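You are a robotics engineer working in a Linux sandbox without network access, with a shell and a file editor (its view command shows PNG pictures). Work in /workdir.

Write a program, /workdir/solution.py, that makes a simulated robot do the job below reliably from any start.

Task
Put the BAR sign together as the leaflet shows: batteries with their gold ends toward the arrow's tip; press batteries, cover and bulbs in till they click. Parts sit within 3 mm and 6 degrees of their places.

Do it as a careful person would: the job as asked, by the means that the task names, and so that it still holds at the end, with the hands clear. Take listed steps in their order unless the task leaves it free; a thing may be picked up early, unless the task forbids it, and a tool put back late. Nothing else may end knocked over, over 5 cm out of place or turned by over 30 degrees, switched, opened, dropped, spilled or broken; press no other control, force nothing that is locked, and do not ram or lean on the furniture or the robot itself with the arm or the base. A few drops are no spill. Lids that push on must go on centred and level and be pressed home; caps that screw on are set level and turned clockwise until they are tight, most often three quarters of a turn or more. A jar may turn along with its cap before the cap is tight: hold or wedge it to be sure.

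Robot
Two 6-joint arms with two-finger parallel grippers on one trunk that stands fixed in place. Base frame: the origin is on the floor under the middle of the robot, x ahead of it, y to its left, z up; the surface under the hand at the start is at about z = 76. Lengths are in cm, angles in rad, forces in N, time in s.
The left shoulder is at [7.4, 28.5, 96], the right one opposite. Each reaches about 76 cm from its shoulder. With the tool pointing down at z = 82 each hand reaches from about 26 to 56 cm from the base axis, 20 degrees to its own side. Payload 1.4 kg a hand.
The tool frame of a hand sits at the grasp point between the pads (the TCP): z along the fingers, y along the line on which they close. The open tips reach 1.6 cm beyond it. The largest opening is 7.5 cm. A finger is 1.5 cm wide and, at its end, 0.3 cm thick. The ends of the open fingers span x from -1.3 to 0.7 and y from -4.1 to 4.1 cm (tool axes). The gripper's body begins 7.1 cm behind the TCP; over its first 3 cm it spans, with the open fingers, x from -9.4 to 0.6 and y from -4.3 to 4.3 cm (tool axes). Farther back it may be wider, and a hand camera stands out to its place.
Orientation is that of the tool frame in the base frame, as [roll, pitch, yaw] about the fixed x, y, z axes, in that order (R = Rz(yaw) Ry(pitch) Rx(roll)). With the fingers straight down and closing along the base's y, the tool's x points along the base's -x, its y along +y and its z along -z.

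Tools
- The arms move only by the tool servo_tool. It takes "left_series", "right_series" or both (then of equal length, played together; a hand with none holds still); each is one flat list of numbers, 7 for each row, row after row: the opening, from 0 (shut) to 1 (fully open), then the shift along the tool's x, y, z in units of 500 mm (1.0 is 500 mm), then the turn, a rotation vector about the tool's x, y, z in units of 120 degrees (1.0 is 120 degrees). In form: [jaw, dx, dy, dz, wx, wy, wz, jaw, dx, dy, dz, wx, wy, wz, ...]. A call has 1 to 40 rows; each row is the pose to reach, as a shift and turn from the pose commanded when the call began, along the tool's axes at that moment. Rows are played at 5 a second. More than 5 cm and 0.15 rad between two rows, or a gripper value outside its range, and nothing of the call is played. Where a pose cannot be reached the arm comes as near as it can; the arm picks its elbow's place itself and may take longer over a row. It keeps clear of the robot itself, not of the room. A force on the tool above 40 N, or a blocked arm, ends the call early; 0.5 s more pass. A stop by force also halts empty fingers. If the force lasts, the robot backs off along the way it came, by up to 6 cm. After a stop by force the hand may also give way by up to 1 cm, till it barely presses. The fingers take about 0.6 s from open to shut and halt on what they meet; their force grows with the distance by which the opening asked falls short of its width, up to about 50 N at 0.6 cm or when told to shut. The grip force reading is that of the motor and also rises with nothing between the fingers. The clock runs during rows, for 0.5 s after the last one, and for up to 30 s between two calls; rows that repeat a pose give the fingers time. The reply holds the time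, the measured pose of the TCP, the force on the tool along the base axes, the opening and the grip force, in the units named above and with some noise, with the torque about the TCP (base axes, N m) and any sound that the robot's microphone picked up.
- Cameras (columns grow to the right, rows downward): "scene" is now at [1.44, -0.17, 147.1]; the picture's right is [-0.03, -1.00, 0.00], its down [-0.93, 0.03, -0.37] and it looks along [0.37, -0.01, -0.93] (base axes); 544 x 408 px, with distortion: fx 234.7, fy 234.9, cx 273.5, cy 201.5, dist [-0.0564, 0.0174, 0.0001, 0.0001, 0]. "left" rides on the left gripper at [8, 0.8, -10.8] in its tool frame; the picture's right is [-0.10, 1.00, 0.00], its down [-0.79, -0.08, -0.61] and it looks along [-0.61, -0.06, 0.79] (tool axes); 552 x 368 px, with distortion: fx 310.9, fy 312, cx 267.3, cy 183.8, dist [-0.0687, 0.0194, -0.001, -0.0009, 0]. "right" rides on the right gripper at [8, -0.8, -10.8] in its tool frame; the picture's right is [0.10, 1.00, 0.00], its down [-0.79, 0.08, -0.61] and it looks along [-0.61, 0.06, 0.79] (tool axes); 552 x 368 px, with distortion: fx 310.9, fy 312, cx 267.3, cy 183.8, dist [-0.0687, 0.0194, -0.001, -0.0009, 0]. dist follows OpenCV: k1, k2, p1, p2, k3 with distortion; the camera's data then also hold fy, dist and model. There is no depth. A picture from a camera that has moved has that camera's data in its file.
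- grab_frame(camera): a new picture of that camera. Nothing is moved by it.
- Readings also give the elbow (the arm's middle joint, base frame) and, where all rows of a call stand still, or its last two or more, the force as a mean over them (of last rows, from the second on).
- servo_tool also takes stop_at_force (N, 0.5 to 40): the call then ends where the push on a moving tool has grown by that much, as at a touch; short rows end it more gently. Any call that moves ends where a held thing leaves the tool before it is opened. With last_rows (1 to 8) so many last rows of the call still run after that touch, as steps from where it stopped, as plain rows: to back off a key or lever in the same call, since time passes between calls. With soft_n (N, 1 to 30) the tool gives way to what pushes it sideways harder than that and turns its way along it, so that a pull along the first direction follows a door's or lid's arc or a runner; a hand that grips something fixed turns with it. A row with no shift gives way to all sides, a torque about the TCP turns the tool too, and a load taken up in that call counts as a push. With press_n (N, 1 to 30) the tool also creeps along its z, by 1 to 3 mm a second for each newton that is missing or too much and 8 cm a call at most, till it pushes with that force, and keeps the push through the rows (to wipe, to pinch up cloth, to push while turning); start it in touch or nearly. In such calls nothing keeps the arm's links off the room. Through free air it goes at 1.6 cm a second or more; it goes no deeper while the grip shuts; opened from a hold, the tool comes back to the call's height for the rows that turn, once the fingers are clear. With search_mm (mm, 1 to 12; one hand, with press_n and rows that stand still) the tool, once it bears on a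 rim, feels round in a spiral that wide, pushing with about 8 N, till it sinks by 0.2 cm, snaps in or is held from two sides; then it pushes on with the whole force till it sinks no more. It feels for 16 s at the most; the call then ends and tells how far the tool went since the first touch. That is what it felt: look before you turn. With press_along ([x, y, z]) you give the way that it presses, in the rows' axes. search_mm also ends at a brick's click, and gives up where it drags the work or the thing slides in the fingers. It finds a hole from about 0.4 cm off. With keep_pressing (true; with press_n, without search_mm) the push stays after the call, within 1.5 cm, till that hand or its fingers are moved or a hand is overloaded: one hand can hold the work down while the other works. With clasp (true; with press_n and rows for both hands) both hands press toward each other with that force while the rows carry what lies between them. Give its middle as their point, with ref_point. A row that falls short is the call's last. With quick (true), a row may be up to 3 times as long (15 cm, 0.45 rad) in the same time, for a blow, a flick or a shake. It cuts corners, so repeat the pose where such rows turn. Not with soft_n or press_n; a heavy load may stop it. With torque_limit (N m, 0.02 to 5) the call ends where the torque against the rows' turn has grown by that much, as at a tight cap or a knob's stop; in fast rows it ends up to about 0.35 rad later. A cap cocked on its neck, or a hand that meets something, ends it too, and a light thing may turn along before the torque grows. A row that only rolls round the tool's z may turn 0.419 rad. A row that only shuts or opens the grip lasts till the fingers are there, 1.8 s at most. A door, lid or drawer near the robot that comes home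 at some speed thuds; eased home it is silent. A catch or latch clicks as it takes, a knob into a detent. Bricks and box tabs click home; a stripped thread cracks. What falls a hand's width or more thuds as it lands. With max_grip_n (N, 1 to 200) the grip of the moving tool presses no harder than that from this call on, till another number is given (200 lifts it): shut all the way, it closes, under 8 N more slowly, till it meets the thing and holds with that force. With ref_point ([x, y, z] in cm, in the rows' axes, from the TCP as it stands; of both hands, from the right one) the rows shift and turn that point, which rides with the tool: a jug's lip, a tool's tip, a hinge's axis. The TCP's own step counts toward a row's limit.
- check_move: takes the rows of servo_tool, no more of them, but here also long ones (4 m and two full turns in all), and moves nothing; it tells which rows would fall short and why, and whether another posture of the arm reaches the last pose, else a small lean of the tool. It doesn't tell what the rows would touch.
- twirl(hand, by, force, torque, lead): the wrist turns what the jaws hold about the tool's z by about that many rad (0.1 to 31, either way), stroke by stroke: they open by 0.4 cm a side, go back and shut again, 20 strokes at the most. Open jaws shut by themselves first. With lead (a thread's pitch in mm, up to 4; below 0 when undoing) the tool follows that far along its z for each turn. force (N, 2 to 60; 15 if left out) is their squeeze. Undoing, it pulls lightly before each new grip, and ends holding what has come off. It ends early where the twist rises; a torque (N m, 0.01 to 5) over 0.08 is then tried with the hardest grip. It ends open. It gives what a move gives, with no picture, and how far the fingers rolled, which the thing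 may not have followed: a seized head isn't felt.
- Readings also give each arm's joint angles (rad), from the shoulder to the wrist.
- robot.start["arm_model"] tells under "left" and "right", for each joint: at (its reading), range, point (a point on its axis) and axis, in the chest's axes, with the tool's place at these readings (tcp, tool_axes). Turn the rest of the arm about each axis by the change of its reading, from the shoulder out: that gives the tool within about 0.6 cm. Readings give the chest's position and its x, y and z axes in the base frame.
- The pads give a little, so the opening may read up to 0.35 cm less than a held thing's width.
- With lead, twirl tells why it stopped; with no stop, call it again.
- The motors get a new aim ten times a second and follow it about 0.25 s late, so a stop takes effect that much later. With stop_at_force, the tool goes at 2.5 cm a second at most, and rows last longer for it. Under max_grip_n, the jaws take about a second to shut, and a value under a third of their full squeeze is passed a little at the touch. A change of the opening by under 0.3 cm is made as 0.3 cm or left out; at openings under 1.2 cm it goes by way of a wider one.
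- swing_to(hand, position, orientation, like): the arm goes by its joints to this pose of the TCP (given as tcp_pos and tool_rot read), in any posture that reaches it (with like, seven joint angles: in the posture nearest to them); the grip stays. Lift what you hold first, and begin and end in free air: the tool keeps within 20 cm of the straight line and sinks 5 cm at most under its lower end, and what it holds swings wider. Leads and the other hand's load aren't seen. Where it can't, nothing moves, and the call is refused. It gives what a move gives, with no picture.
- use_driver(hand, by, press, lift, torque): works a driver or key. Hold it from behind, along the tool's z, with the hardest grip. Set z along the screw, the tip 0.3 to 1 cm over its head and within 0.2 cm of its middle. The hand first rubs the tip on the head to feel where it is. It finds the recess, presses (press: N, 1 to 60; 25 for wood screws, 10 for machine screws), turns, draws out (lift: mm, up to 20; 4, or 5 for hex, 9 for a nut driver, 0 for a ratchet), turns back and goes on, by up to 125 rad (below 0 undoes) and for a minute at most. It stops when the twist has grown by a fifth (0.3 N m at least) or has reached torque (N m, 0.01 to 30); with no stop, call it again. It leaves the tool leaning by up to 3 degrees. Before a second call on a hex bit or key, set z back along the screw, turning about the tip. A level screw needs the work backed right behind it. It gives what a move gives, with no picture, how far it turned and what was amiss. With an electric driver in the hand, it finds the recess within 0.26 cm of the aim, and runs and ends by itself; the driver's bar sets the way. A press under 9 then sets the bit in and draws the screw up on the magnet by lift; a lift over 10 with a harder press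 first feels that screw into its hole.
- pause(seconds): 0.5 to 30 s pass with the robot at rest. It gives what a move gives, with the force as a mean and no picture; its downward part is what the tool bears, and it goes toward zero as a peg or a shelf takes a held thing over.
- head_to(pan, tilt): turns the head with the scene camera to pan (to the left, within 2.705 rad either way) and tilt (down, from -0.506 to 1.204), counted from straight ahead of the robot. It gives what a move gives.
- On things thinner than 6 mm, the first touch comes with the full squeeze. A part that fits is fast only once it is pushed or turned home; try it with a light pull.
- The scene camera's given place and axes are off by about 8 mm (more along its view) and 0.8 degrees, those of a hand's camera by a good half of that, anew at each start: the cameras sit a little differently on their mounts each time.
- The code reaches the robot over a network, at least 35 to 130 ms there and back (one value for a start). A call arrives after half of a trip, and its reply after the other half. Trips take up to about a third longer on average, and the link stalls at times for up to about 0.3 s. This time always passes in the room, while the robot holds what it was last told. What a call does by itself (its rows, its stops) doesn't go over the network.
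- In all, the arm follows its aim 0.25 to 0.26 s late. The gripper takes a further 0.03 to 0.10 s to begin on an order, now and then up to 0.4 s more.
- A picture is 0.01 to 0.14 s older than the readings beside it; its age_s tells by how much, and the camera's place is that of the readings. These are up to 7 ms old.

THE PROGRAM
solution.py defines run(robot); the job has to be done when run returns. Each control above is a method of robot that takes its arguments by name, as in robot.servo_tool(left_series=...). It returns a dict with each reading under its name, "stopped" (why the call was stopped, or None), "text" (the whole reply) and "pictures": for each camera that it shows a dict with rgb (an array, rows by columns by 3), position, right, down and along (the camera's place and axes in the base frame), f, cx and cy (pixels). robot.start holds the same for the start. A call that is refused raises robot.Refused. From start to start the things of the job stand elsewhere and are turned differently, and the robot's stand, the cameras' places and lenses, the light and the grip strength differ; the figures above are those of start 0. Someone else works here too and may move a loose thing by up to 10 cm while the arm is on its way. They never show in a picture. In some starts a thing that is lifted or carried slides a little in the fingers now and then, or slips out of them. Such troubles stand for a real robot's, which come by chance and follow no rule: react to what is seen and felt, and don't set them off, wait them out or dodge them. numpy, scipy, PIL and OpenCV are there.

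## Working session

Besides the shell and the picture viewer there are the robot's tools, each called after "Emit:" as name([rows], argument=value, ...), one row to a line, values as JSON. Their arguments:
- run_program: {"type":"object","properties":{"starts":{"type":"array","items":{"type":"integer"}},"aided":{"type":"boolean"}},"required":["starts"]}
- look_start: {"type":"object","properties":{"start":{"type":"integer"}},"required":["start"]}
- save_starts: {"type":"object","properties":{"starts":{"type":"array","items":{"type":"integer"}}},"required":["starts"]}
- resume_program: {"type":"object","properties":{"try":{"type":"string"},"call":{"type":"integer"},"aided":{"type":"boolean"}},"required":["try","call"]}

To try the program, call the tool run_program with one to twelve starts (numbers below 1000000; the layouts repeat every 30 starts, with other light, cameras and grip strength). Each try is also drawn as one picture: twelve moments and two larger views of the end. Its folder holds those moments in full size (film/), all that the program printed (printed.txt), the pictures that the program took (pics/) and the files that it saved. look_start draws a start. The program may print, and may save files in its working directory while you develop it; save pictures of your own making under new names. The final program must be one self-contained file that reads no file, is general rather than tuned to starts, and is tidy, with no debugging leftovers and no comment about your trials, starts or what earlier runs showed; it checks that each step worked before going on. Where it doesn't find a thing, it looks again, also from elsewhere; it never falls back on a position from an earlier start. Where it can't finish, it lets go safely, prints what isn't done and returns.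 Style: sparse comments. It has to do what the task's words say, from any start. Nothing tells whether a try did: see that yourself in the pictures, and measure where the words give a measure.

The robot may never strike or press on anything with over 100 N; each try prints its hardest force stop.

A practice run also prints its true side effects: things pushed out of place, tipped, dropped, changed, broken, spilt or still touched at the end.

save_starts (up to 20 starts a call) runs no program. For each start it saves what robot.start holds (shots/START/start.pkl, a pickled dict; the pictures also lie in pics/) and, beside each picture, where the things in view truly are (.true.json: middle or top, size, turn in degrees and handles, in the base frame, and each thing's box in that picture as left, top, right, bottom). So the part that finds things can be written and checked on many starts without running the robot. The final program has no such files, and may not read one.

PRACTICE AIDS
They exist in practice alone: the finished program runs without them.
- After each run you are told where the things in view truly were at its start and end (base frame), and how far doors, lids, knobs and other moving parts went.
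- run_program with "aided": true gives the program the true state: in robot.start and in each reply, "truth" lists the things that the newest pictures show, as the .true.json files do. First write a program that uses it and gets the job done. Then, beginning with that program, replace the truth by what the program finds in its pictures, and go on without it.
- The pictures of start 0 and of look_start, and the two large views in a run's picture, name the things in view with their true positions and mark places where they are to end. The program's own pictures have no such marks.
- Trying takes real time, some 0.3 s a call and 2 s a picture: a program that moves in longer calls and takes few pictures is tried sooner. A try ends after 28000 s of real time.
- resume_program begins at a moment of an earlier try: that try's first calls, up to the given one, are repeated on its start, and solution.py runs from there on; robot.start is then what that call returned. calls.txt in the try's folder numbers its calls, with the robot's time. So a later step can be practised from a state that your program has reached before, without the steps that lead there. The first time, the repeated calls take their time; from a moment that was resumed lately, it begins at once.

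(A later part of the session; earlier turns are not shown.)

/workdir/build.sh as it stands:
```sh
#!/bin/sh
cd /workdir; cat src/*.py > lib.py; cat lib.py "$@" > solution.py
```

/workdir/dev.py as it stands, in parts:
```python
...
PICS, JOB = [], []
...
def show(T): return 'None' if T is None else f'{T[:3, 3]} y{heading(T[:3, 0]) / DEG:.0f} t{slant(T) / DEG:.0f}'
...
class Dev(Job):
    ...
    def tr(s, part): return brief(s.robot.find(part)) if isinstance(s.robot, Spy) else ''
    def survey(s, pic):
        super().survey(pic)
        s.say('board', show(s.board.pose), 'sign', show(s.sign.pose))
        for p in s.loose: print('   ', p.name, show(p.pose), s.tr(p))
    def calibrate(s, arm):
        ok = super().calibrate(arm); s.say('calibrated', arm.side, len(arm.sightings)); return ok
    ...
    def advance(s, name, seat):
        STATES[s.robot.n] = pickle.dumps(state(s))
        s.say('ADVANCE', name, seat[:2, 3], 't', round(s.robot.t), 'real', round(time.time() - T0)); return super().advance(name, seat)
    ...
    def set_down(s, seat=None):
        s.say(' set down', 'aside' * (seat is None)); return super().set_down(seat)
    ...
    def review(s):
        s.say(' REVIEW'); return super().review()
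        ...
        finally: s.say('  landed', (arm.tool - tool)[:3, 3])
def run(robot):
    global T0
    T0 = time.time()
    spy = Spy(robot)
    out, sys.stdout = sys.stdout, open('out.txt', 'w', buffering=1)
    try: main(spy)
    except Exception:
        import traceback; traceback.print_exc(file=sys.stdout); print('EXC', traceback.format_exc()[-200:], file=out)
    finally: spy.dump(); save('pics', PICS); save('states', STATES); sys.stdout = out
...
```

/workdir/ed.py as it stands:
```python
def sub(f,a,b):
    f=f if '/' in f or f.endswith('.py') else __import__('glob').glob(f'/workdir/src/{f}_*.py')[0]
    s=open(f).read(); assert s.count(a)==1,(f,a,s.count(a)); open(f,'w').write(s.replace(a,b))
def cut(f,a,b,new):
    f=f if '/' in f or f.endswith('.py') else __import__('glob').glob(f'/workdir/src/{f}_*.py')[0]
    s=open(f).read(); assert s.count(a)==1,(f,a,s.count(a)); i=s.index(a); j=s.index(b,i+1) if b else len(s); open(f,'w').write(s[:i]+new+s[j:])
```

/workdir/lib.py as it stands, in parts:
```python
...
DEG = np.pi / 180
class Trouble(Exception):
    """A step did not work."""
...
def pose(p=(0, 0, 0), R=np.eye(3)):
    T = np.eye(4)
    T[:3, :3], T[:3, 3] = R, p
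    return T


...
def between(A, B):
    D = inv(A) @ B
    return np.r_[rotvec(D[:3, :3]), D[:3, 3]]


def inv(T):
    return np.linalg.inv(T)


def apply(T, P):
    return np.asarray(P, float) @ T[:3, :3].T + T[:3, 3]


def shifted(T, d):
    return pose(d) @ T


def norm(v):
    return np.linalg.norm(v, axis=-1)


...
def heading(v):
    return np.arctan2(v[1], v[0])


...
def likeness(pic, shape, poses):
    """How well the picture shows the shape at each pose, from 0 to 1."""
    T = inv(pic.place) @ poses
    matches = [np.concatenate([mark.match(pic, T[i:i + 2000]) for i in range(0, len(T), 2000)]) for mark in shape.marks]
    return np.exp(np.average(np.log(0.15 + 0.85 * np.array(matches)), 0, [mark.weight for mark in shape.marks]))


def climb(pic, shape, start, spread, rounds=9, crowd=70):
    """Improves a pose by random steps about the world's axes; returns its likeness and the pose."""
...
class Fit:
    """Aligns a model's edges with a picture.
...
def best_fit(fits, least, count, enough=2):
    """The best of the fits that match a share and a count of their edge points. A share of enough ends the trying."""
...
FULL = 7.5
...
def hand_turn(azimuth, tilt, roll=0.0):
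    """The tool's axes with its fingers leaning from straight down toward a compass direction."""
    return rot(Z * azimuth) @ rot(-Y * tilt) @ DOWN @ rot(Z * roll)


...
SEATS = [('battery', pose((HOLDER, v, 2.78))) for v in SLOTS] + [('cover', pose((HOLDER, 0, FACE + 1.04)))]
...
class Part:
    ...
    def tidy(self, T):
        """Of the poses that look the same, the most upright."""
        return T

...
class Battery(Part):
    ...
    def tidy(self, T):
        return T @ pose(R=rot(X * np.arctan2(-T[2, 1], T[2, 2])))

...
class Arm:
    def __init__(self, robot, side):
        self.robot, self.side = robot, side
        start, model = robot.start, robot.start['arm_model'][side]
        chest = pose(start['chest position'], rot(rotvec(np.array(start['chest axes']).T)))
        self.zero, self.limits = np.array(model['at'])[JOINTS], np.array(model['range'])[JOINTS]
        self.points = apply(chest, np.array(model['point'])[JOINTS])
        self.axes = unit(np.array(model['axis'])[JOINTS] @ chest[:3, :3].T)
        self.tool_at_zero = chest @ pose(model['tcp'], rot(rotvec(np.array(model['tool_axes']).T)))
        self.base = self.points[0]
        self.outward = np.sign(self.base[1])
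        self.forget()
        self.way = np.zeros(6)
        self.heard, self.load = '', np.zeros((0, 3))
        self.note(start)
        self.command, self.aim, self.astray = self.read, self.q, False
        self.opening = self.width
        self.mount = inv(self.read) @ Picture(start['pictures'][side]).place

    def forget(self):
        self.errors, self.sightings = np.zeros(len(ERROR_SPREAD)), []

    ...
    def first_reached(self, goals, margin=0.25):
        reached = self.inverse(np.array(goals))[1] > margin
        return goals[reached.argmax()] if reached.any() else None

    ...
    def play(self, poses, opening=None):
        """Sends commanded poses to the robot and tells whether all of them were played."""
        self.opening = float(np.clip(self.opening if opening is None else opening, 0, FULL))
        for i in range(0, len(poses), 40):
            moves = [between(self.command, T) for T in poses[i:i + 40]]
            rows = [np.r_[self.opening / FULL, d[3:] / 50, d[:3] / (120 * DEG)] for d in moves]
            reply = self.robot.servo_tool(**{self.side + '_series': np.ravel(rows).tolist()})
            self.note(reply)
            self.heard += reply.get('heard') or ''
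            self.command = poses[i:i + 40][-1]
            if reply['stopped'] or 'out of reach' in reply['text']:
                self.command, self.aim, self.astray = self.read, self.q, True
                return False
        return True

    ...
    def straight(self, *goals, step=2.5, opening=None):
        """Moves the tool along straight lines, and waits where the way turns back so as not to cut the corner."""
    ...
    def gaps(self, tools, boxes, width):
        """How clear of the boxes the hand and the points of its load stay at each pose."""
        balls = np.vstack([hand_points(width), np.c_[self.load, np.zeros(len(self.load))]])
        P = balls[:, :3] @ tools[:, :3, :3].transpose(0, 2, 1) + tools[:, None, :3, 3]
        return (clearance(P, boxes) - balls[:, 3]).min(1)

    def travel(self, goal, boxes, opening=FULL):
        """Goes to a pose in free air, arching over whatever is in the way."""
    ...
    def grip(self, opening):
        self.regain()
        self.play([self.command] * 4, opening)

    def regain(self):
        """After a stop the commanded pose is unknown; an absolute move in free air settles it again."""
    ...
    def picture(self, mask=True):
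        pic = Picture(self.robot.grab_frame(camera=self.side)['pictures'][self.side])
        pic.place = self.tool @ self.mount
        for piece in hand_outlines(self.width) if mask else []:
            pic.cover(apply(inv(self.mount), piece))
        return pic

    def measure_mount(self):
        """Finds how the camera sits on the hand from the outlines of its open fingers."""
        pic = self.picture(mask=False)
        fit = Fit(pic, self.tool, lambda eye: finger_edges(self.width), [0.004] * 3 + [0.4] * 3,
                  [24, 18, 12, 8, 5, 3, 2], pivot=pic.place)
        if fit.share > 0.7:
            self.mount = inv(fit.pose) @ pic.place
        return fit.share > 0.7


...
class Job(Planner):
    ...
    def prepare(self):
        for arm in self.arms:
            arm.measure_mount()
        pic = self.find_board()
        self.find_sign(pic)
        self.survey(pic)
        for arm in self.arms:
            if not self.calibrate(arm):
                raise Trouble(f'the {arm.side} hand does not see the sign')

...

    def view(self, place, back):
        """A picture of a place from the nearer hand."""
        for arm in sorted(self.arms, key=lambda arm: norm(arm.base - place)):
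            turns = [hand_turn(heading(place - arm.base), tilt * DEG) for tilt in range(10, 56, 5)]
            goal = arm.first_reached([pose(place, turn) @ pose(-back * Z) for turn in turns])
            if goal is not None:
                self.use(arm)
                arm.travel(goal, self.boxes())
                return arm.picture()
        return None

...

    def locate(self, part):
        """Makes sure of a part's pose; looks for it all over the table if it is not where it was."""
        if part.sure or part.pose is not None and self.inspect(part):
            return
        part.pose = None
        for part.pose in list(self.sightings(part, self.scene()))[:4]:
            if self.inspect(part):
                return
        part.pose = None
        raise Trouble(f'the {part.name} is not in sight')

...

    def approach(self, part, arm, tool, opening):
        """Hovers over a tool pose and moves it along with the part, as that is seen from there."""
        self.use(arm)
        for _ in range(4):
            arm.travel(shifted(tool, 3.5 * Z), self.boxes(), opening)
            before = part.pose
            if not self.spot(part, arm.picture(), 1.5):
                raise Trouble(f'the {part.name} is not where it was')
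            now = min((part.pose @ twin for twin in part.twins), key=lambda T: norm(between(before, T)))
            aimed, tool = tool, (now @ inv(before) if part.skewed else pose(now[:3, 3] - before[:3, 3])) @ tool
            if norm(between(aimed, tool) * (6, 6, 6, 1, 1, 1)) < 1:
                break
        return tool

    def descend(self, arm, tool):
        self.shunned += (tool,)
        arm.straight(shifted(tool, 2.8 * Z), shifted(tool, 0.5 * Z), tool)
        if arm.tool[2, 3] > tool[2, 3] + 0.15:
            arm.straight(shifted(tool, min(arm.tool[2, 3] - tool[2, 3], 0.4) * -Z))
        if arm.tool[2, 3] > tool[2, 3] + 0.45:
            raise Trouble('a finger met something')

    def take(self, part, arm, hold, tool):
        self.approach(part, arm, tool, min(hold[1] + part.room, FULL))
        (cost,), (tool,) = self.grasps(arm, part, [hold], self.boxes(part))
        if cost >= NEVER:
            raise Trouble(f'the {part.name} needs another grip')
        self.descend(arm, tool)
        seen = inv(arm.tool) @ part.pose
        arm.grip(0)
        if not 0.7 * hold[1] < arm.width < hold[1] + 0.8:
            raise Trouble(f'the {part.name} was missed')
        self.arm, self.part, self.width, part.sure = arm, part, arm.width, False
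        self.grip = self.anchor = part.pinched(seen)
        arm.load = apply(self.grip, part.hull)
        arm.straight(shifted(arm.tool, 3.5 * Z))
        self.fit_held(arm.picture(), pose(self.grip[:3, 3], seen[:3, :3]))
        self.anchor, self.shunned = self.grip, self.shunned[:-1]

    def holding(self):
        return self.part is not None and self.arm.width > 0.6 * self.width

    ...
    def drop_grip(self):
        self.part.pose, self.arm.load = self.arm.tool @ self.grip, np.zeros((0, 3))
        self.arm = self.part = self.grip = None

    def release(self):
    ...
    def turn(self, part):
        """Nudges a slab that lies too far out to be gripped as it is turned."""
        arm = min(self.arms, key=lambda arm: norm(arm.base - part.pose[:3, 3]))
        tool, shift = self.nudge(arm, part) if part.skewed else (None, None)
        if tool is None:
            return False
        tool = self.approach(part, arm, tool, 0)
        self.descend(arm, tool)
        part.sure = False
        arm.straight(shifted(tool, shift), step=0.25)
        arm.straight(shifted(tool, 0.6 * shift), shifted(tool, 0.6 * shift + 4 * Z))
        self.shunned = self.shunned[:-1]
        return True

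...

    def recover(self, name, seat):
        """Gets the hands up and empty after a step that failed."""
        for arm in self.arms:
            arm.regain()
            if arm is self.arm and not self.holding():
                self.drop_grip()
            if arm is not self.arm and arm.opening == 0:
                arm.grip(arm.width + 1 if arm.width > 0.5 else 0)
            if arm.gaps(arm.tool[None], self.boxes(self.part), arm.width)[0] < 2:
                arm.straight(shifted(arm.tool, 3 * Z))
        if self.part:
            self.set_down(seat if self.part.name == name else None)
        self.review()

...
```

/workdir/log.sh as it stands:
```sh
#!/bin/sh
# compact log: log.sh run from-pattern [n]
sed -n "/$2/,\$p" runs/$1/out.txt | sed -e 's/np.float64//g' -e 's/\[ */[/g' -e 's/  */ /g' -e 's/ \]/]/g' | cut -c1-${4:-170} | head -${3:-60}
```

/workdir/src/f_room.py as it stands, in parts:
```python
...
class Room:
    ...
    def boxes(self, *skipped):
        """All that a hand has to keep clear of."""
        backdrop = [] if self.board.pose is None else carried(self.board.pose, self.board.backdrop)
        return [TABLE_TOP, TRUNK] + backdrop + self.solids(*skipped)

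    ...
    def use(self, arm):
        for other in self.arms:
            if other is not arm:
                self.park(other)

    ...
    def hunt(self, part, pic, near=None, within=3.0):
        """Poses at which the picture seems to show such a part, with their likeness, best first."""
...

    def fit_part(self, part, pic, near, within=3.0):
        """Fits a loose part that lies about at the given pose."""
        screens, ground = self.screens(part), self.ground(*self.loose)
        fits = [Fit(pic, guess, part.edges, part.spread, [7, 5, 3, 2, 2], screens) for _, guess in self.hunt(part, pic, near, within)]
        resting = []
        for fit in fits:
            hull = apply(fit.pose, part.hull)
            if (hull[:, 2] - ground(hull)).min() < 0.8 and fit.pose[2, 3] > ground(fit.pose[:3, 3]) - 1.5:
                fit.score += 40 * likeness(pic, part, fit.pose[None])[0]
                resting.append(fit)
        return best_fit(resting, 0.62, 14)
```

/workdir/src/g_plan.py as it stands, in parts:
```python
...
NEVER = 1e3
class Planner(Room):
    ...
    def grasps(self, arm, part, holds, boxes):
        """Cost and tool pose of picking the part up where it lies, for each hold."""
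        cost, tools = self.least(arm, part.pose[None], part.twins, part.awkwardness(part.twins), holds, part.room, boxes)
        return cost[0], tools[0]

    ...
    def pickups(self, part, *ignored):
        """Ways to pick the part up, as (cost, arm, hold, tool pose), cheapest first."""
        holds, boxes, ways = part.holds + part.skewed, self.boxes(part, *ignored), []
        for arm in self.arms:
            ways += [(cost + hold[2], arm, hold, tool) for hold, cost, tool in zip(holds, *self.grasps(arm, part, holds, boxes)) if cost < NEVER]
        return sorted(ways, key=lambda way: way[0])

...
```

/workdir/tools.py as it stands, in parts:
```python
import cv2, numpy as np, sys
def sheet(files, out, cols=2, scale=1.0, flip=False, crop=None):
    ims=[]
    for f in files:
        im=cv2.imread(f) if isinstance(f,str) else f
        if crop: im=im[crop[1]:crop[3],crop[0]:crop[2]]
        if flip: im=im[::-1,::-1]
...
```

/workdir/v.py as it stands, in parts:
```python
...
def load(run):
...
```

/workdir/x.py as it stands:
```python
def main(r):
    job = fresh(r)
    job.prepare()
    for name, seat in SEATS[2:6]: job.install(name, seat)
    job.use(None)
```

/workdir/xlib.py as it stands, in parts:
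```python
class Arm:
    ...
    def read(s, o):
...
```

View /workdir/v/a.png

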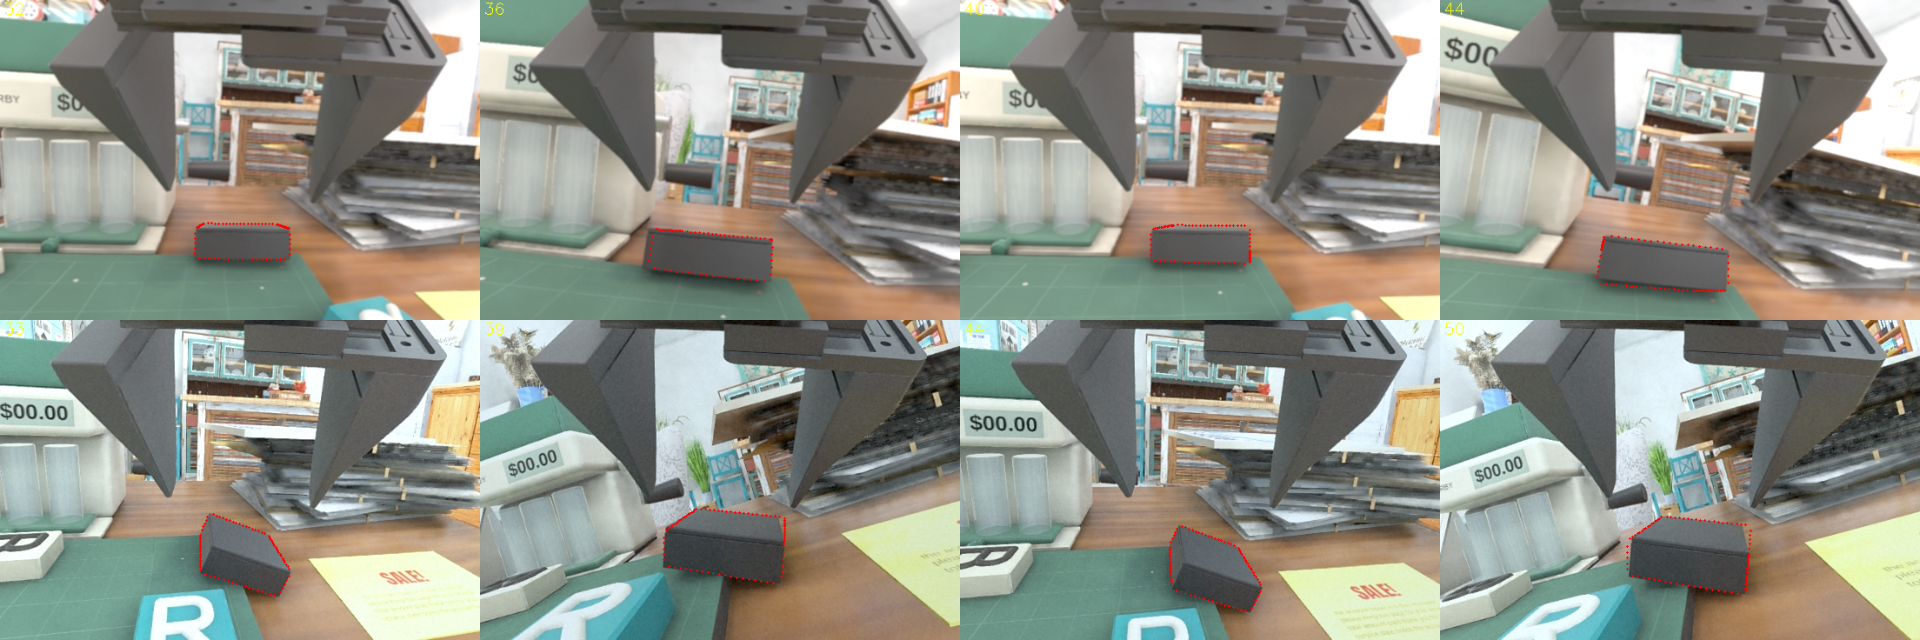

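```bash
cd /workdir && for n in battery cover tile bulb; do echo -n "$n: "; cat runs/0{17,18,19,20,22}*/out.txt 2>/dev/null | grep "spot" | grep $n | grep -oE '[0-9]+/[01]\.[0-9]+|nofit' | sed 's/.*\///' | sort | uniq -c | awk '{printf "%s×%s ",$2,$1}'; echo; done; python3 -c "
import pickle
s=pickle.load(open('/workdir/shots/0/start.pkl','rb'))
print(s['arm_model']['right']['range'])"
```

```text
battery: 0.69×1 0.71×1 0.78×2 0.79×1 0.82×2 0.84×1 0.87×4 0.88×6 0.90×2 0.91×4 0.93×18 0.94×8 0.96×4 nofit×2 
cover: 0.63×1 0.65×2 0.66×2 0.67×2 0.68×3 0.69×1 0.70×1 0.71×5 0.72×6 0.73×2 0.77×1 0.80×2 0.81×1 0.82×2 0.84×1 0.85×2 0.88×4 0.89×2 0.90×2 0.91×1 0.93×2 0.94×10 0.95×2 0.96×5 0.97×7 0.98×5 0.99×8 1.00×13 nofit×13 
tile: 0.68×1 0.70×1 0.76×1 0.79×1 0.86×1 0.87×2 0.88×2 0.89×1 0.91×2 0.92×5 0.93×4 0.94×9 0.95×16 0.96×16 0.97×20 0.98×21 0.99×28 1.00×31 nofit×3 
bulb: 0.73×1 0.74×1 0.75×1 0.76×1 0.82×2 0.83×1 0.84×1 0.85×1 0.86×3 0.87×1 0.88×2 0.89×4 0.90×1 0.91×8 0.92×8 0.93×14 0.94×35 0.95×3 0.96×21 0.97×9 0.98×8 0.99×2 1.00×22 nofit×1 
[[-2.58309, 3.01942], [-1.53589, 2.05949], [0.0, 0.0], [0.03491, 3.05433], [-1.53589, 1.53589], [0.03491, 3.10669], [-2.05949, 2.05949]]
```

```bash
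cd /workdir && python3 - <<'E'
from ed import *
cut('f','    def fit_part(self, part, pic, near, within=3.0):','\n\n# NOTHING' if False else None,'''    def fit_part(self, part, pic, near, within=3.0):
        """Fits a loose part that lies about at the given pose. A part that was seen well keeps its turn if the picture allows."""
        screens, ground, reaches = self.screens(part), self.ground(*self.loose), [7, 5, 3, 2, 2]
        if part.sure and part.skewed:
            guess = climb(pic, part, near, (0, 0, 0, 0.4, 0.4, 0.3))[1]
            fit = Fit(pic, guess, part.edges, np.multiply(part.spread, (0.15, 0.15, 0.15, 1, 1, 1)), reaches, screens)
            if fit.count >= 30 and fit.share > 0.88:
                return fit
        guesses = [near] + [guess for _, guess in self.hunt(part, pic, near, within)]
        resting = []
        for fit in (Fit(pic, guess, part.edges, part.spread, reaches, screens) for guess in guesses):
            hull, match = apply(fit.pose, part.hull), likeness(pic, part, fit.pose[None])[0]
            if match > 0.5 and (hull[:, 2] - ground(hull)).min() < 0.8 and fit.pose[2, 3] > ground(fit.pose[:3, 3]) - 1.5:
                fit.score += 40 * match
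                resting.append(fit)
        return best_fit(resting, 0.62, 14)


''')
cut('h','    def view(self, place, back):','    def locate(self, part):','''    def view(self, place, back, side=1):
        """A picture of a place from the nearer hand. Far out, the hand rolls so that its camera still looks from above."""
        for arm in sorted(self.arms, key=lambda arm: norm(arm.base - place)):
            turns = [hand_turn(heading(place - arm.base), tilt * DEG, side * arm.outward * 1.3 * (tilt > 25)) for tilt in range(10, 56, 5)]
            goal = arm.first_reached([pose(place, turn) @ pose(-back * Z) for turn in turns])
            if goal is not None:
                self.use(arm)
                arm.travel(goal, self.boxes())
                return arm.picture()
        return None

    def adopt(self, part, fit):
        part.sure = bool(fit)
        if fit:
            part.pose = part.tidy(fit.pose)
        return part.sure

    def spot(self, part, pic, within):
        return self.adopt(part, self.fit_part(part, pic, part.pose, within))

    def inspect(self, part):
        pictures = ((self.view(part.pose[:3, 3], back, side), within) for back, side, within in ((10, 1, 3.5), (15, -1, 8)))
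        fits = (self.fit_part(part, pic, part.pose, within) for pic, within in pictures if pic)
        return self.adopt(part, best_fit(filter(None, fits), 0.66, 14, 0.85))

''')
cut('h','    def approach(self, part, arm, tool, opening):','    def descend(self, arm, tool):','''    def hover(self, part, arm, tool, opening):
        """Sees the part from above a tool pose, and moves that pose along with it."""
        self.use(arm)
        arm.travel(shifted(tool, 3.5 * Z), self.boxes(), opening)
        before = part.pose
        if not self.spot(part, arm.picture(), 1.5):
            raise Trouble(f'the {part.name} is not where it was')
        now = min((part.pose @ twin for twin in part.twins), key=lambda T: norm(between(before, T)))
        return (now @ inv(before) if part.skewed else pose(now[:3, 3] - before[:3, 3])) @ tool

    def approach(self, part, arm, hold, tool):
        """Hovers over the part until the hand is in line with it; changes the hold if the planned one turns out poor."""
        for _ in range(4):
            aimed, moved = tool, self.hover(part, arm, tool, min(hold[1] + part.room, FULL))
            (cost,), (tool,) = self.grasps(arm, part, [hold], self.boxes(part))
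            if cost > 12:
                ways = [way for way in self.pickups(part) if way[1] is arm]
                if not ways:
                    raise Trouble(f'the {part.name} needs another grip')
                _, _, hold, tool = min(ways, key=lambda way: way[0] + 3 * norm(between(moved, way[3]) * (6, 6, 6, 1, 1, 1)))
            if norm(between(aimed, tool) * (6, 6, 6, 1, 1, 1)) < 1:
                break
        return hold, tool

''')
sub('h','''        self.approach(part, arm, tool, min(hold[1] + part.room, FULL))
        (cost,), (tool,) = self.grasps(arm, part, [hold], self.boxes(part))
        if cost >= NEVER:
            raise Trouble(f'the {part.name} needs another grip')
        self.descend(arm, tool)
''','''        hold, tool = self.approach(part, arm, hold, tool)
        self.descend(arm, tool)
''')
sub('h','''        tool = self.approach(part, arm, tool, 0)
''','''        tool = self.hover(part, arm, tool, 0)
''')
E
grep -n "def fit_part" -A3 src/f_room.py | head; tail -5 src/f_room.py; head -3 src/g_plan.py
```

```text
170:    def fit_part(self, part, pic, near, within=3.0):
171-        """Fits a loose part that lies about at the given pose. A part that was seen well keeps its turn if the picture allows."""
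172-        screens, ground, reaches = self.screens(part), self.ground(*self.loose), [7, 5, 3, 2, 2]
173-        if part.sure and part.skewed:
                fit.score += 40 * match
                resting.append(fit)
        return best_fit(resting, 0.62, 14)


# ---------------------------------------------------------------- choosing grips

NEVER = 1e3
```

```bash
cd /workdir && python3 - <<'E'
from ed import *
sub('e','''            reply = self.robot.servo_tool(**{self.side + '_series': np.ravel(rows).tolist()})
''','''            try:
                reply = self.robot.servo_tool(**{self.side + '_series': np.ravel(rows).tolist()})
            except self.robot.Refused as refusal:
                self.astray = True
                raise Trouble(f'a move was refused ({refusal})')
''')
sub('e','''        self.opening = self.width
        self.mount =''','''        self.opening, self.measured = self.width, False
        self.mount =''')
sub('e','''            self.mount = inv(fit.pose) @ pic.place
        return fit.share > 0.7
''','''            self.mount, self.measured = inv(fit.pose) @ pic.place, True
            self.forget()
''')
sub('f','''        self.use(arm)
        arm.forget()
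''','''        self.use(arm)
''')
sub('f','''                arm.travel(goal, self.boxes())
                pic = arm.picture()
                fit = (arm.sightings''','''                arm.travel(goal, self.boxes())
                if not arm.measured:
                    arm.measure_mount()
                pic = arm.picture()
                fit = (arm.sightings''')
sub('h','''            if not self.calibrate(arm):
''','''            if not (self.calibrate(arm) or self.calibrate(arm)):
''')
cut('h','    def recover(self, name, seat):',None,'''    def empty_hands(self, name=None, seat=None):
        """Gets the hands up and empty after a step that failed. A part of the given name is kept near its seat."""
        for arm in self.arms:
            arm.regain()
            if arm is self.arm and not self.holding():
                self.drop_grip()
            if arm is not self.arm and arm.opening == 0:
                arm.grip(arm.width + 1 if arm.width > 0.5 else 0)
            if arm.gaps(arm.tool[None], self.boxes(self.part), arm.width)[0] < 2:
                arm.straight(shifted(arm.tool, 3 * Z))
        if self.part:
            self.set_down(seat if self.part.name == name else None)

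    def install(self, name, seat):
        upset = False
        for _ in range(18):
            try:
                if upset:
                    self.empty_hands(name, seat)
                    self.review()
                upset = False
                if self.advance(name, seat):
                    return
            except Trouble as trouble:
                print(f'Trying again: {trouble}.')
                upset = True
        raise Trouble(f'the {name} is not in its place')

    def assemble(self):
        self.prepare()
        for name, seat in SEATS:
            self.install(name, seat)

    def withdraw(self):
        """Leaves the hands empty and clear; a part that can't be taken anywhere is lowered where it is."""
        for attempt in range(4):
            try:
                if self.holding() and attempt > 1:
                    hull = apply(self.arm.tool, self.arm.load)
                    self.arm.straight(shifted(self.arm.tool, Z * (self.ground(self.part)(hull) - hull[:, 2]).max()))
                    self.release()
                self.empty_hands()
                return self.use(None)
            except Trouble as trouble:
                print(f'While withdrawing: {trouble}.')


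def run(robot):
    job = Job(robot)
    try:
        job.assemble()
    except (Trouble, robot.Refused) as trouble:
        print(f'Giving up: {trouble}.')
    job.withdraw()
    missing = [part.name for part in job.loose]
    print('Not done: ' + ', '.join(missing) if missing else 'The sign is assembled.')
''')
s=open('dev.py').read()
s=s.replace("def run(robot):\n    global T0","_run = run\ndef run(robot):\n    global T0")
s=s.replace("for p in s.loose: print('   ', p.name, show(p.pose), s.tr(p))","""for p in s.loose:
            if p in new and (not first or not len(p.homes) or p.pose is None): print('   ', p.name, show(p.pose), s.tr(p))""")
s=s.replace("        super().survey(pic)\n","        new = [p for p in s.parts if p.pose is None]; first = len(new) == 14\n        super().survey(pic)\n")
open('dev.py','w').write(s)
open('x.py','w').write('''def main(r):
    global Job
    def Job(robot):
        job = Dev(robot); JOB[:] = [job]; return job
    _run(r)
''')
E
./build.sh dev.py x.py && python3 -c "import solution" && echo built
```

```text
built
```

Emit:
run_program(starts=[8,5], aided=true)

```text
start 8: the program ran to its end; ended at 955 s after 474 calls; force stops 0; side effects: none; picture: runs/023_start8/film.png
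truly, at the start (base frame, cm): cream letter tile middle [71.5, -25.9, 78.2], turned 61.0 degrees; yellow letter tile middle [62.3, -30.5, 78.2], turned -82.0 degrees; teal letter tile middle [65.2, -49.8, 78.0], turned 27.0 degrees; yellow globe bulb middle [48.9, -26.5, 79.9], turned -90.0 degrees; yellow globe bulb middle [54.7, -26.5, 79.9], turned -90.0 degrees; white globe bulb middle [48.9, -38.5, 79.9], turned -90.0 degrees; white globe bulb middle [54.7, -38.5, 79.9], turned -90.0 degrees; yellow globe bulb middle [54.7, -32.5, 79.9], turned -90.0 degrees; yellow globe bulb middle [54.7, -44.5, 79.9], turned -90.0 degrees; white globe bulb middle [48.9, -44.5, 79.9], turned -90.0 degrees; yellow globe bulb middle [48.9, -32.5, 79.9], turned -90.0 degrees; battery middle [43.4, 12.4, 77.3], turned -154.0 degrees; battery middle [39.7, 21.7, 76.7], turned 122.0 degrees; battery cover middle [76.4, -44.4, 78.0], turned 85.0 degrees; blunt pencil middle [47.5, -70.1, 76.4], turned -91.0 degrees; blunt pencil middle [49.7, -70.1, 76.4], turned -90.0 degrees
truly, at the end (base frame, cm): cream letter tile middle [60.9, 16.0, 80.0], turned -90.0 degrees; yellow letter tile middle [60.9, 10.6, 80.0], turned -90.0 degrees; teal letter tile middle [60.9, 5.2, 80.0], turned -90.0 degrees; yellow globe bulb middle [48.9, -26.5, 79.9], turned -90.0 degrees; yellow globe bulb middle [54.7, -26.5, 79.9], turned -90.0 degrees; white globe bulb middle [48.9, -38.5, 79.9], turned -90.0 degrees; white globe bulb middle [34.7, 5.4, 78.0], turned 150.0 degrees; yellow globe bulb middle [54.7, -32.5, 79.9], turned -90.0 degrees; yellow globe bulb middle [54.7, -44.5, 79.9], turned -90.0 degrees; white globe bulb middle [48.9, -44.5, 79.9], turned -90.0 degrees; yellow globe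 bulb middle [48.9, -32.5, 79.9], turned -90.0 degrees; battery cover middle [60.9, 23.4, 80.1], turned -90.0 degrees; teal t-shirt middle [34.1, 63.9, 79.1], its own corners (two of the hem, then the upper outer ends) [[30.9, 62.8, 76.9], [33.5, 62.1, 76.1], [39.9, 55.3, 76.1], [31.4, 73.9, 76.2]], the middle of its top edge [38.5, 65.6, 76.2], 21% lying open; folded booklet middle [56.0, 53.0, 76.1], turned 5.0 degrees; blunt pencil middle [47.5, -70.1, 76.4], turned -91.0 degrees; top left desk drawer middle [35.5, 59.6, 59.5], slid to 0.0 (shut 0.0, open 29.7)
truly, parts that move: coin tube rack slides from 0 (shut) to 40 (open) mm: -0 at the start, -0 to -0 on the way, -0 at the end; coin sorter crank turns from 0 (shut) to 360 (open) degrees: -0 at the start, -0 to -0 on the way, -0 at the end; top left desk drawer slides from 0 (shut) to 297 (open) mm: 0 at the start, 0 to 0 on the way, 0 at the end

start 5: the program ran to its end; ended at 679 s after 380 calls; force stops 0; side effects: none; picture: runs/023_start5/film.png
truly, at the start (base frame, cm): cream letter tile middle [71.3, -33.0, 78.2], turned -177.0 degrees; yellow letter tile middle [62.3, -27.9, 78.2], turned 156.0 degrees; teal letter tile middle [61.7, -45.0, 78.2], turned -90.0 degrees; yellow globe bulb middle [48.9, -26.5, 79.9], turned -90.0 degrees; yellow globe bulb middle [54.7, -26.5, 79.9], turned -90.0 degrees; white globe bulb middle [48.9, -38.5, 79.9], turned -90.0 degrees; white globe bulb middle [54.7, -38.5, 79.9], turned -90.0 degrees; yellow globe bulb middle [54.7, -32.5, 79.9], turned -90.0 degrees; yellow globe bulb middle [54.7, -44.5, 79.9], turned -90.0 degrees; white globe bulb middle [48.9, -44.5, 79.9], turned -90.0 degrees; yellow globe bulb middle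 [48.9, -32.5, 79.9], turned -90.0 degrees; battery middle [48.7, 12.0, 77.9], turned -90.0 degrees; battery middle [43.3, 17.5, 76.7], turned 85.0 degrees; battery cover middle [70.1, -49.5, 78.1], turned -4.0 degrees; arrow sign middle [61.0, 9.9, 78.8], turned -90.0 degrees; green project board middle [60.5, -10.5, 77.5], turned -90.0 degrees
truly, at the end (base frame, cm): cream letter tile middle [60.9, 16.0, 80.0], turned -90.0 degrees; yellow letter tile middle [60.9, 10.6, 80.0], turned -90.0 degrees; teal letter tile middle [60.9, 5.2, 80.0], turned -90.0 degrees; yellow globe bulb middle [48.9, -26.5, 79.9], turned -90.0 degrees; yellow globe bulb middle [54.7, -26.5, 79.9], turned -90.0 degrees; white globe bulb middle [48.9, -38.5, 79.9], turned -90.0 degrees; white globe bulb middle [34.7, 5.8, 77.1], turned -69.0 degrees; yellow globe bulb middle [39.5, -28.6, 78.0], turned -90.0 degrees; yellow globe bulb middle [54.7, -44.5, 79.9], turned -90.0 degrees; white globe bulb middle [48.9, -44.5, 79.9], turned -90.0 degrees; yellow globe bulb middle [48.9, -32.5, 79.9], turned -90.0 degrees; battery cover middle [60.9, 23.4, 80.1], turned 90.0 degrees; teal t-shirt middle [34.1, 63.9, 79.1], its own corners (two of the hem, then the upper outer ends) [[30.9, 62.8, 76.9], [33.5, 62.1, 76.1], [39.9, 55.3, 76.1], [31.4, 73.9, 76.2]], the middle of its top edge [38.5, 65.6, 76.2], 21% lying open; folded booklet middle [56.0, 53.0, 76.1], turned 5.0 degrees; top left desk drawer middle [35.5, 59.6, 59.5], slid to 0.0 (shut 0.0, open 29.7); blunt pencil middle [47.5, -70.1, 76.4], turned -91.0 degrees
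truly, parts that move: coin tube rack slides from 0 (shut) to 40 (open) mm: -0 at the start, -0 to -0 on the way, -0 at the end; top left desk drawer slides from 0 (shut) to 297 (open) mm: 0 at the start, 0 to 0 on the way, 0 at the end; coin sorter crank turns from 0 (shut) to 360 (open) degrees: -0 at the start, -0 to -0 on the way, -0 at the end; top right desk drawer slides from 0 (shut) to 297 (open) mm: 0 at the start, 0 to 0 on the way, 0 at the end
```

```bash
cd /workdir && cat > sumry.py <<'E'
import sys,re,glob
for d in sorted(glob.glob(f'/workdir/runs/{sys.argv[1]}*')):
    L=open(d+'/out.txt').read().split('\n'); out=[]; cur=None
    for l in L:
        m=re.match(r'(\d+) ADVANCE (.*?) \[.* t (\d+) real (\d+)',l)
        if m:
            n=m[2].replace('tile ','').replace(' bulb','')[:3]; out.append(f' {m[1]}:{n}'); last=m
        elif 'pressed False' in l: out.append('p')
        elif 'pressed True' in l: out.append('P')
        elif '  obs' in l: out.append('.')
        elif 'set down' in l: out.append('_')
        elif 'TURN' in l: out.append('<turn>')
        elif 'FREE' in l: out.append('<free>')
        elif 'seated' in l: out.append('S' if 'True' in l else 's')
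        elif l.startswith('Trying again'): out.append('['+l[14:].replace('the ','')[:-1]+']')
        elif 'arm was blocked' in l or 'force' in l.lower() and 'reset' in l: out.append('!')
        elif l.startswith(('Giving','Not done','The sign','While','Traceback')): out.append(' || '+l[:90])
    print(d.split('/')[-1],f't{last[3]} real{last[4]}:',''.join(out))
E
python3 sumry.py 023
```

```text
023_start5 t585 real815:  31:bat...P 55:bat...P 75:cov_ 96:cov...P 117:B[a pose is out of reach] 122:B<free>_ 144:B_ 158:B...S 177:A_ 192:A...S 211:R_ 226:R...S 245:whi_ 262:whi[white bulb is not where it was] 268:whi[a pose is out of reach]_ 288:whi..[white bulb is not seen in hand]_ 314:whi...![white bulb is not seen in hand]_[white bulb is not seen in hand]_[white bulb is not seen in hand]_[white bulb is not seen in hand]_[white bulb is not seen in hand]_[white bulb is not seen in hand]_[white bulb is not seen in hand]_[white bulb is not seen in hand]_[white bulb is not seen in hand]_[white bulb is not seen in hand]_[white bulb is not seen in hand]_[white bulb is not seen in hand]_[white bulb is not seen in hand]_[white bulb is not seen in hand] || Giving up: the white bulb is not in its place._ || While withdrawing: there is no place for the white bulb._ || While withdrawing: there is no place for the white bulb. || Not done: white bulb, white bulb, white bulb, yellow bulb, yellow bulb, yellow bulb, yello
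023_start8 t922 real1230:  30:bat_ 51:bat.....P 78:bat...P 100:cov_ 121:cov...P 142:B_ 164:B...S 183:A_ 199:A...S 218:R_ 233:R...S 252:whi_ 269:whi..[white bulb is not seen in hand]_ 294:whi....[white bulb is not seen in hand]_ 326:whi[white bulb is not where it was] 333:whi[white bulb is not where it was] 340:whi..[white bulb is not seen in hand]_ 368:whi[white bulb is not where it was] 375:whi[white bulb is not where it was] 382:whi[white bulb is not where it was] 389:whi[white bulb is not where it was] 396:whi[white bulb is not where it was] 403:whi[white bulb is not where it was] 410:whi[white bulb is not where it was] 417:whi[white bulb is not where it was] 424:whi[white bulb is not where it was] 431:whi[white bulb is not where it was] 438:whi[white bulb is not seen in hand]_ 457:whi_ || Giving up: the white bulb is not in its place. || Not done: white bulb, white bulb, white bulb, yellow bulb, yellow bulb, yellow bulb, yello
```

```bash
cd /workdir && ./log.sh 023_start8 '^252 ADVANCE' 52 190 | grep -v "^ *\(battery\|tile\)"; echo; ./log.sh 023_start5 '^245 ADVANCE' 50 190
```

```text
252 ADVANCE white bulb [0. 5.] t 480 real 704
255 spot white bulb 45/0.87 [54.15 -38.91 80.77] y-100 t1 T[54.7, -38.5, 79.9] y-90 t0
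255 plan white bulb 16.1 right tilt 10 span 2.5 direct False
257 spot white bulb 44/0.85 [54.13 -38.95 80.77] y13 t1 T[54.7, -38.5, 79.9] y-90 t0
258 landed [0.03 -0.05 0.1]
261 held 36/0.80 d[0.16 -0.02 -0.17] [0.3 -2.9 -0.1] w2.38 at [0.02 -0.02 0.53]
261 set down 
263 held 35/0.78 d[0.01 -0. -0.03] [0.1 0.2 -0.] w2.38 at [0.03 -0.02 0.49]
269 spot white bulb 52/0.90 [33.38 4.84 79.22] y-3 t1 T[34.8, 5.1, 78.0] y-90 t0
269 ADVANCE white bulb [0. 5.] t 511 real 743
269 plan white bulb 8.8 left tilt 45 span 2.5 direct True
272 spot white bulb 63/0.88 [33.64 4.36 79.28] y-8 t1 T[34.8, 5.1, 78.0] y-90 t0
273 landed [-0.11 0.07 -0.07]
276 held 39/0.76 d[0.01 -0.02 -0.18] [0.3 -0.4 -0.7] w2.38 at [-0.29 -0.02 0.41]
278 obs [-0.06 0.01 4.01] [-0.4 0.1 -0.] sign 57/0.73 held 41/0.79 d[-0.02 0.02 0.07] [0.2 -0.1 -0.4] w2.38 T[65.8, 10.2, 85.2] y-135 t2
280 obs [-0.12 0.05 1.74] [0.4 0.7 0.] sign 53/0.73 held 41/0.80 d[-0.01 -0.01 0.01] [-0. 0.5 0.] w2.38 T[65.8, 10.3, 83.0] y-135 t2
Trying again: the white bulb is not seen in the hand.
284 set down 
286 held 34/0.65 d[0.02 0.03 -0.05] [0.3 -0.5 -0.6] w2.35 at [-0.29 0.02 0.44]
292 spot white bulb 67/0.93 [33.61 4.94 79.25] y-0 t1 T[35.0, 5.7, 78.0] y-91 t0
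292 REVIEW
294 board [59.66 -10.85 77.2] y-90 t0 sign [59.73 10.06 77.2] y-89 t0
294 ADVANCE white bulb [0. 5.] t 558 real 810
296 spot white bulb 57/0.92 [34.02 4.97 78.82] y-7 t1 T[35.0, 5.7, 78.0] y-91 t0
296 plan white bulb 8.8 left tilt 45 span 2.5 direct True
298 spot white bulb 55/0.76 [34. 5.13 79.13] y6 t0 T[35.0, 5.7, 78.0] y-91 t0
299 landed [-0.15 0.02 -0.1]
302 held 33/0.67 d[0.19 -0.02 -0.42] [-0.1 -0.7 0.3] w2.35 at [-0.16 -0.02 0.19]
304 obs [0.07 -0.17 4.09] [-0.2 -0.1 0.2] sign 68/0.73 held 39/0.80 d[0.01 0.01 0.02] [0.1 0.1 -0.2] w2.35 T[66.0, 10.0, 85.3] y-135 t1
306 obs [-0.13 -0.05 1.55] [0.7 2.3 -0.2] sign nofit held 38/0.86 d[0.02 0. -0.01] [0. 2.1 -0.] w2.35 T[65.8, 10.3, 82.8] y-135 t2
309 obs [0.17 -0.08 0.85] [-0.5 -1.8 0.1] sign nofit held 29/0.78 d[-0.03 0. 0.03] [-0. -1.3 0.1] w2.35 T[66.2, 10.3, 82.3] y-134 t2
312 obs [-0.04 0.03 1.75] [-0.2 -0.5 -0.1] sign nofit held 41/0.82 d[-0. -0. 0.] [0.1 -0.6 -0.1] w2.35 T[65.8, 10.2, 83.1] y-135 t1
Trying again: the white bulb is not seen in the hand.
316 set down 
318 held 32/0.64 d[0.04 0.03 -0.08] [0.3 -0.4 -0.7] w2.35 at [-0.13 0.02 0.16]
324 spot white bulb 64/0.89 [33.73 4.82 79.22] y-3 t1 T[35.0, 5.6, 78.0] y-90 t0
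324 REVIEW
326 board [59.66 -10.85 77.2] y-90 t0 sign [59.68 10.07 77.2] y-89 t0
326 ADVANCE white bulb [0. 5.] t 611 real 895
328 spot white bulb 54/0.87 [34.08 4.92 78.82] y6 t1 T[35.0, 5.6, 78.0] y-90 t0
328 plan white bulb 8.8 left tilt 45 span 2.5 direct True
330 spot white bulb nofit T[35.0, 5.6, 78.0] y-90 t0
Trying again: the white bulb is not where it was.
331 REVIEW
333 board [59.66 -10.85 77.2] y-90 t0 sign [59.68 10.07 77.2] y-89 t0
333 ADVANCE white bulb [0. 5.] t 631 real 913
335 spot white bulb 55/0.89 [34.05 4.91 78.82] y-6 t1 T[35.0, 5.6, 78.0] y-90 t0
335 plan white bulb 8.8 left tilt 45 span 2.5 direct True
337 spot white bulb nofit T[35.0, 5.6, 78.0] y-90 t0
Trying again: the white bulb is not where it was.
338 REVIEW
340 board [59.66 -10.85 77.2] y-90 t0 sign [59.67 10.07 77.2] y-89 t0

245 ADVANCE white bulb [0. 5.] t 454 real 654
248 spot white bulb 52/1.00 [54.93 -40.41 80.77] y-94 t1 T[54.7, -38.5, 79.9] y-90 t0
248 plan white bulb 15.3 right tilt 15 span 2.5 direct False
250 spot white bulb 54/1.00 [55.01 -40.39 80.78] y-4 t1 T[54.7, -38.5, 79.9] y-90 t0
251 landed [-0.04 0.2 0.15]
254 held 43/0.90 d[-0.02 -0.02 -0.15] [0.9 -3.9 -0.5] w2.38 at [-0.27 -0.02 0.62]
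254 set down 
256 held 43/0.91 d[-0.02 -0. -0.03] [0.7 -0.1 -0.3] w2.34 at [-0.29 -0.03 0.59]
262 spot white bulb 59/0.92 [34.3 3.48 79.22] y13 t2 T[34.5, 5.4, 78.0] y-74 t0
262 ADVANCE white bulb [0. 5.] t 484 real 691
262 plan white bulb 7.8 left tilt 40 span 2.5 direct True
265 spot white bulb nofit T[34.5, 5.4, 78.0] y-74 t0
Trying again: the white bulb is not where it was.
266 REVIEW
268 board [60.59 -12.41 77.2] y-90 t0 sign [60.78 8.37 77.2] y-89 t0
268 ADVANCE white bulb [0. 5.] t 504 real 710
270 spot white bulb 56/0.90 [34.43 3.18 79.24] y6 t1 T[34.5, 5.4, 78.0] y-74 t0
270 plan white bulb 7.7 left tilt 40 span 2.5 direct True
272 spot white bulb 66/0.92 [34.4 2.89 79.24] y-3 t2 T[34.5, 5.4, 78.0] y-74 t0
274 spot white bulb 68/0.94 [34.4 2.81 79.2] y0 t2 T[34.5, 5.4, 78.0] y-74 t0
275 landed [0.05 -0.04 0.03]
278 held 36/0.69 d[0.01 0.01 -0.01] [-0.2 -2. 0.4] w2.34 at [-0.14 0.01 0.58]
Trying again: a pose is out of reach.
278 set down 
280 held 43/0.84 d[-0.01 -0. -0.] [-0.2 -0.3 0.4] w2.3 at [-0.15 0.01 0.58]
286 spot white bulb 68/0.97 [34.53 3.34 79.22] y11 t2 T[34.6, 5.9, 78.0] y-58 t0
286 REVIEW
288 board [60.59 -12.41 77.2] y-90 t0 sign [60.76 8.37 77.2] y-89 t0
288 ADVANCE white bulb [0. 5.] t 538 real 750
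290 spot white bulb 52/0.87 [34.58 3.64 79.21] y5 t1 T[34.6, 5.9, 78.0] y-58 t0
290 plan white bulb 7.7 left tilt 40 span 2.5 direct True
292 spot white bulb 68/0.94 [34.57 3.33 79.19] y3 t2 T[34.6, 5.9, 78.0] y-58 t0
293 landed [-0.14 0.02 0.06]
296 held 37/0.71 d[-0.07 0.03 -0.08] [-0. -1. 0.1] w2.3 at [-0.32 0.03 0.64]
298 obs [-0.05 0.52 3.82] [0.6 0.1 0.6] sign 98/0.87 held 48/0.94 d[-0.01 -0.02 0.02] [-0.2 -0.4 0.4] w2.3 T[65.9, 10.7, 85.1] y-102 t2
300 obs [-0.25 -0.37 2.35] [0.2 -0.1 -0.] sign 75/0.73 held 46/0.90 d[-0. 0.01 -0.01] [-0.1 -0. 0.1] w2.3 T[65.7, 9.8, 83.6] y-103 t2
Trying again: the white bulb is not seen in the hand.
304 set down 
306 held 36/0.77 d[0.01 -0.01 -0.12] [-1.3 -1.9 2.2] w2.3 at [-0.32 0.01 0.54]
312 spot white bulb 64/0.91 [34.84 3.33 79.11] y0 t1 T[34.9, 5.9, 78.0] y-57 t0
312 REVIEW
314 board [60.59 -12.41 77.2] y-90 t0 sign [60.73 8.42 77.2] y-89 t0
314 ADVANCE white bulb [0. 5.] t 585 real 815
316 spot white bulb 54/0.90 [34.85 3.65 79.1] y6 t1 T[34.9, 5.9, 78.0] y-57 t0
316 plan white bulb 7.6 left tilt 40 span 2.5 direct True
318 spot white bulb 68/0.94 [34.9 3.43 79.17] y-0 t1 T[34.9, 5.9, 78.0] y-57 t0
319 landed [0.08 -0.11 -0.08]
322 held 39/0.76 d[-0.01 0. -0.12] [-0.3 -1.2 0.6] w2.34 at [-0.26 0. 0.41]
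324 obs [1.24 0.86 4.26] [0.7 -0.9 0.2] sign 69/0.79 held 46/0.92 d[-0.04 0.01 0.05] [-0.6 -0.8 1.] w2.34 T[67.1, 11.1, 85.6] y-100 t2
326 obs [-0.11 -0.23 0.9] [1.2 1.3 -0.7] sign nofit held 27/0.69 d[-0.06 -0.01 0.08] [-0.5 1.1 0.8] w2.34 T[64.5, 9.1, 82.3] y-101 t3
```

```bash
cd /workdir && python3 v.py 023_start8 269 272 276 280 284 306 309 330 337 && cp v/a.png v/b.png && python3 v.py 023_start5 265 278 300 304 324 326 && echo ok
```

```text
Traceback (most recent call last):
  File "/workdir/v.py", line 36, in <module>
    P,S=load(sys.argv[1]); ims=[whole(pic_of(P,int(k)),.8) for k in sys.argv[2:]]
                                      ~~~~~~^^^^^^^^^^
  File "/workdir/v.py", line 11, in pic_of
    side,tool,width,place,o=P[k]
                            ~^^^
KeyError: 284
```

```bash
cd /workdir && python3 v.py 023_start8 269 272 276 280 283 306 309 330 337 && echo ok
```

```text
ok
```

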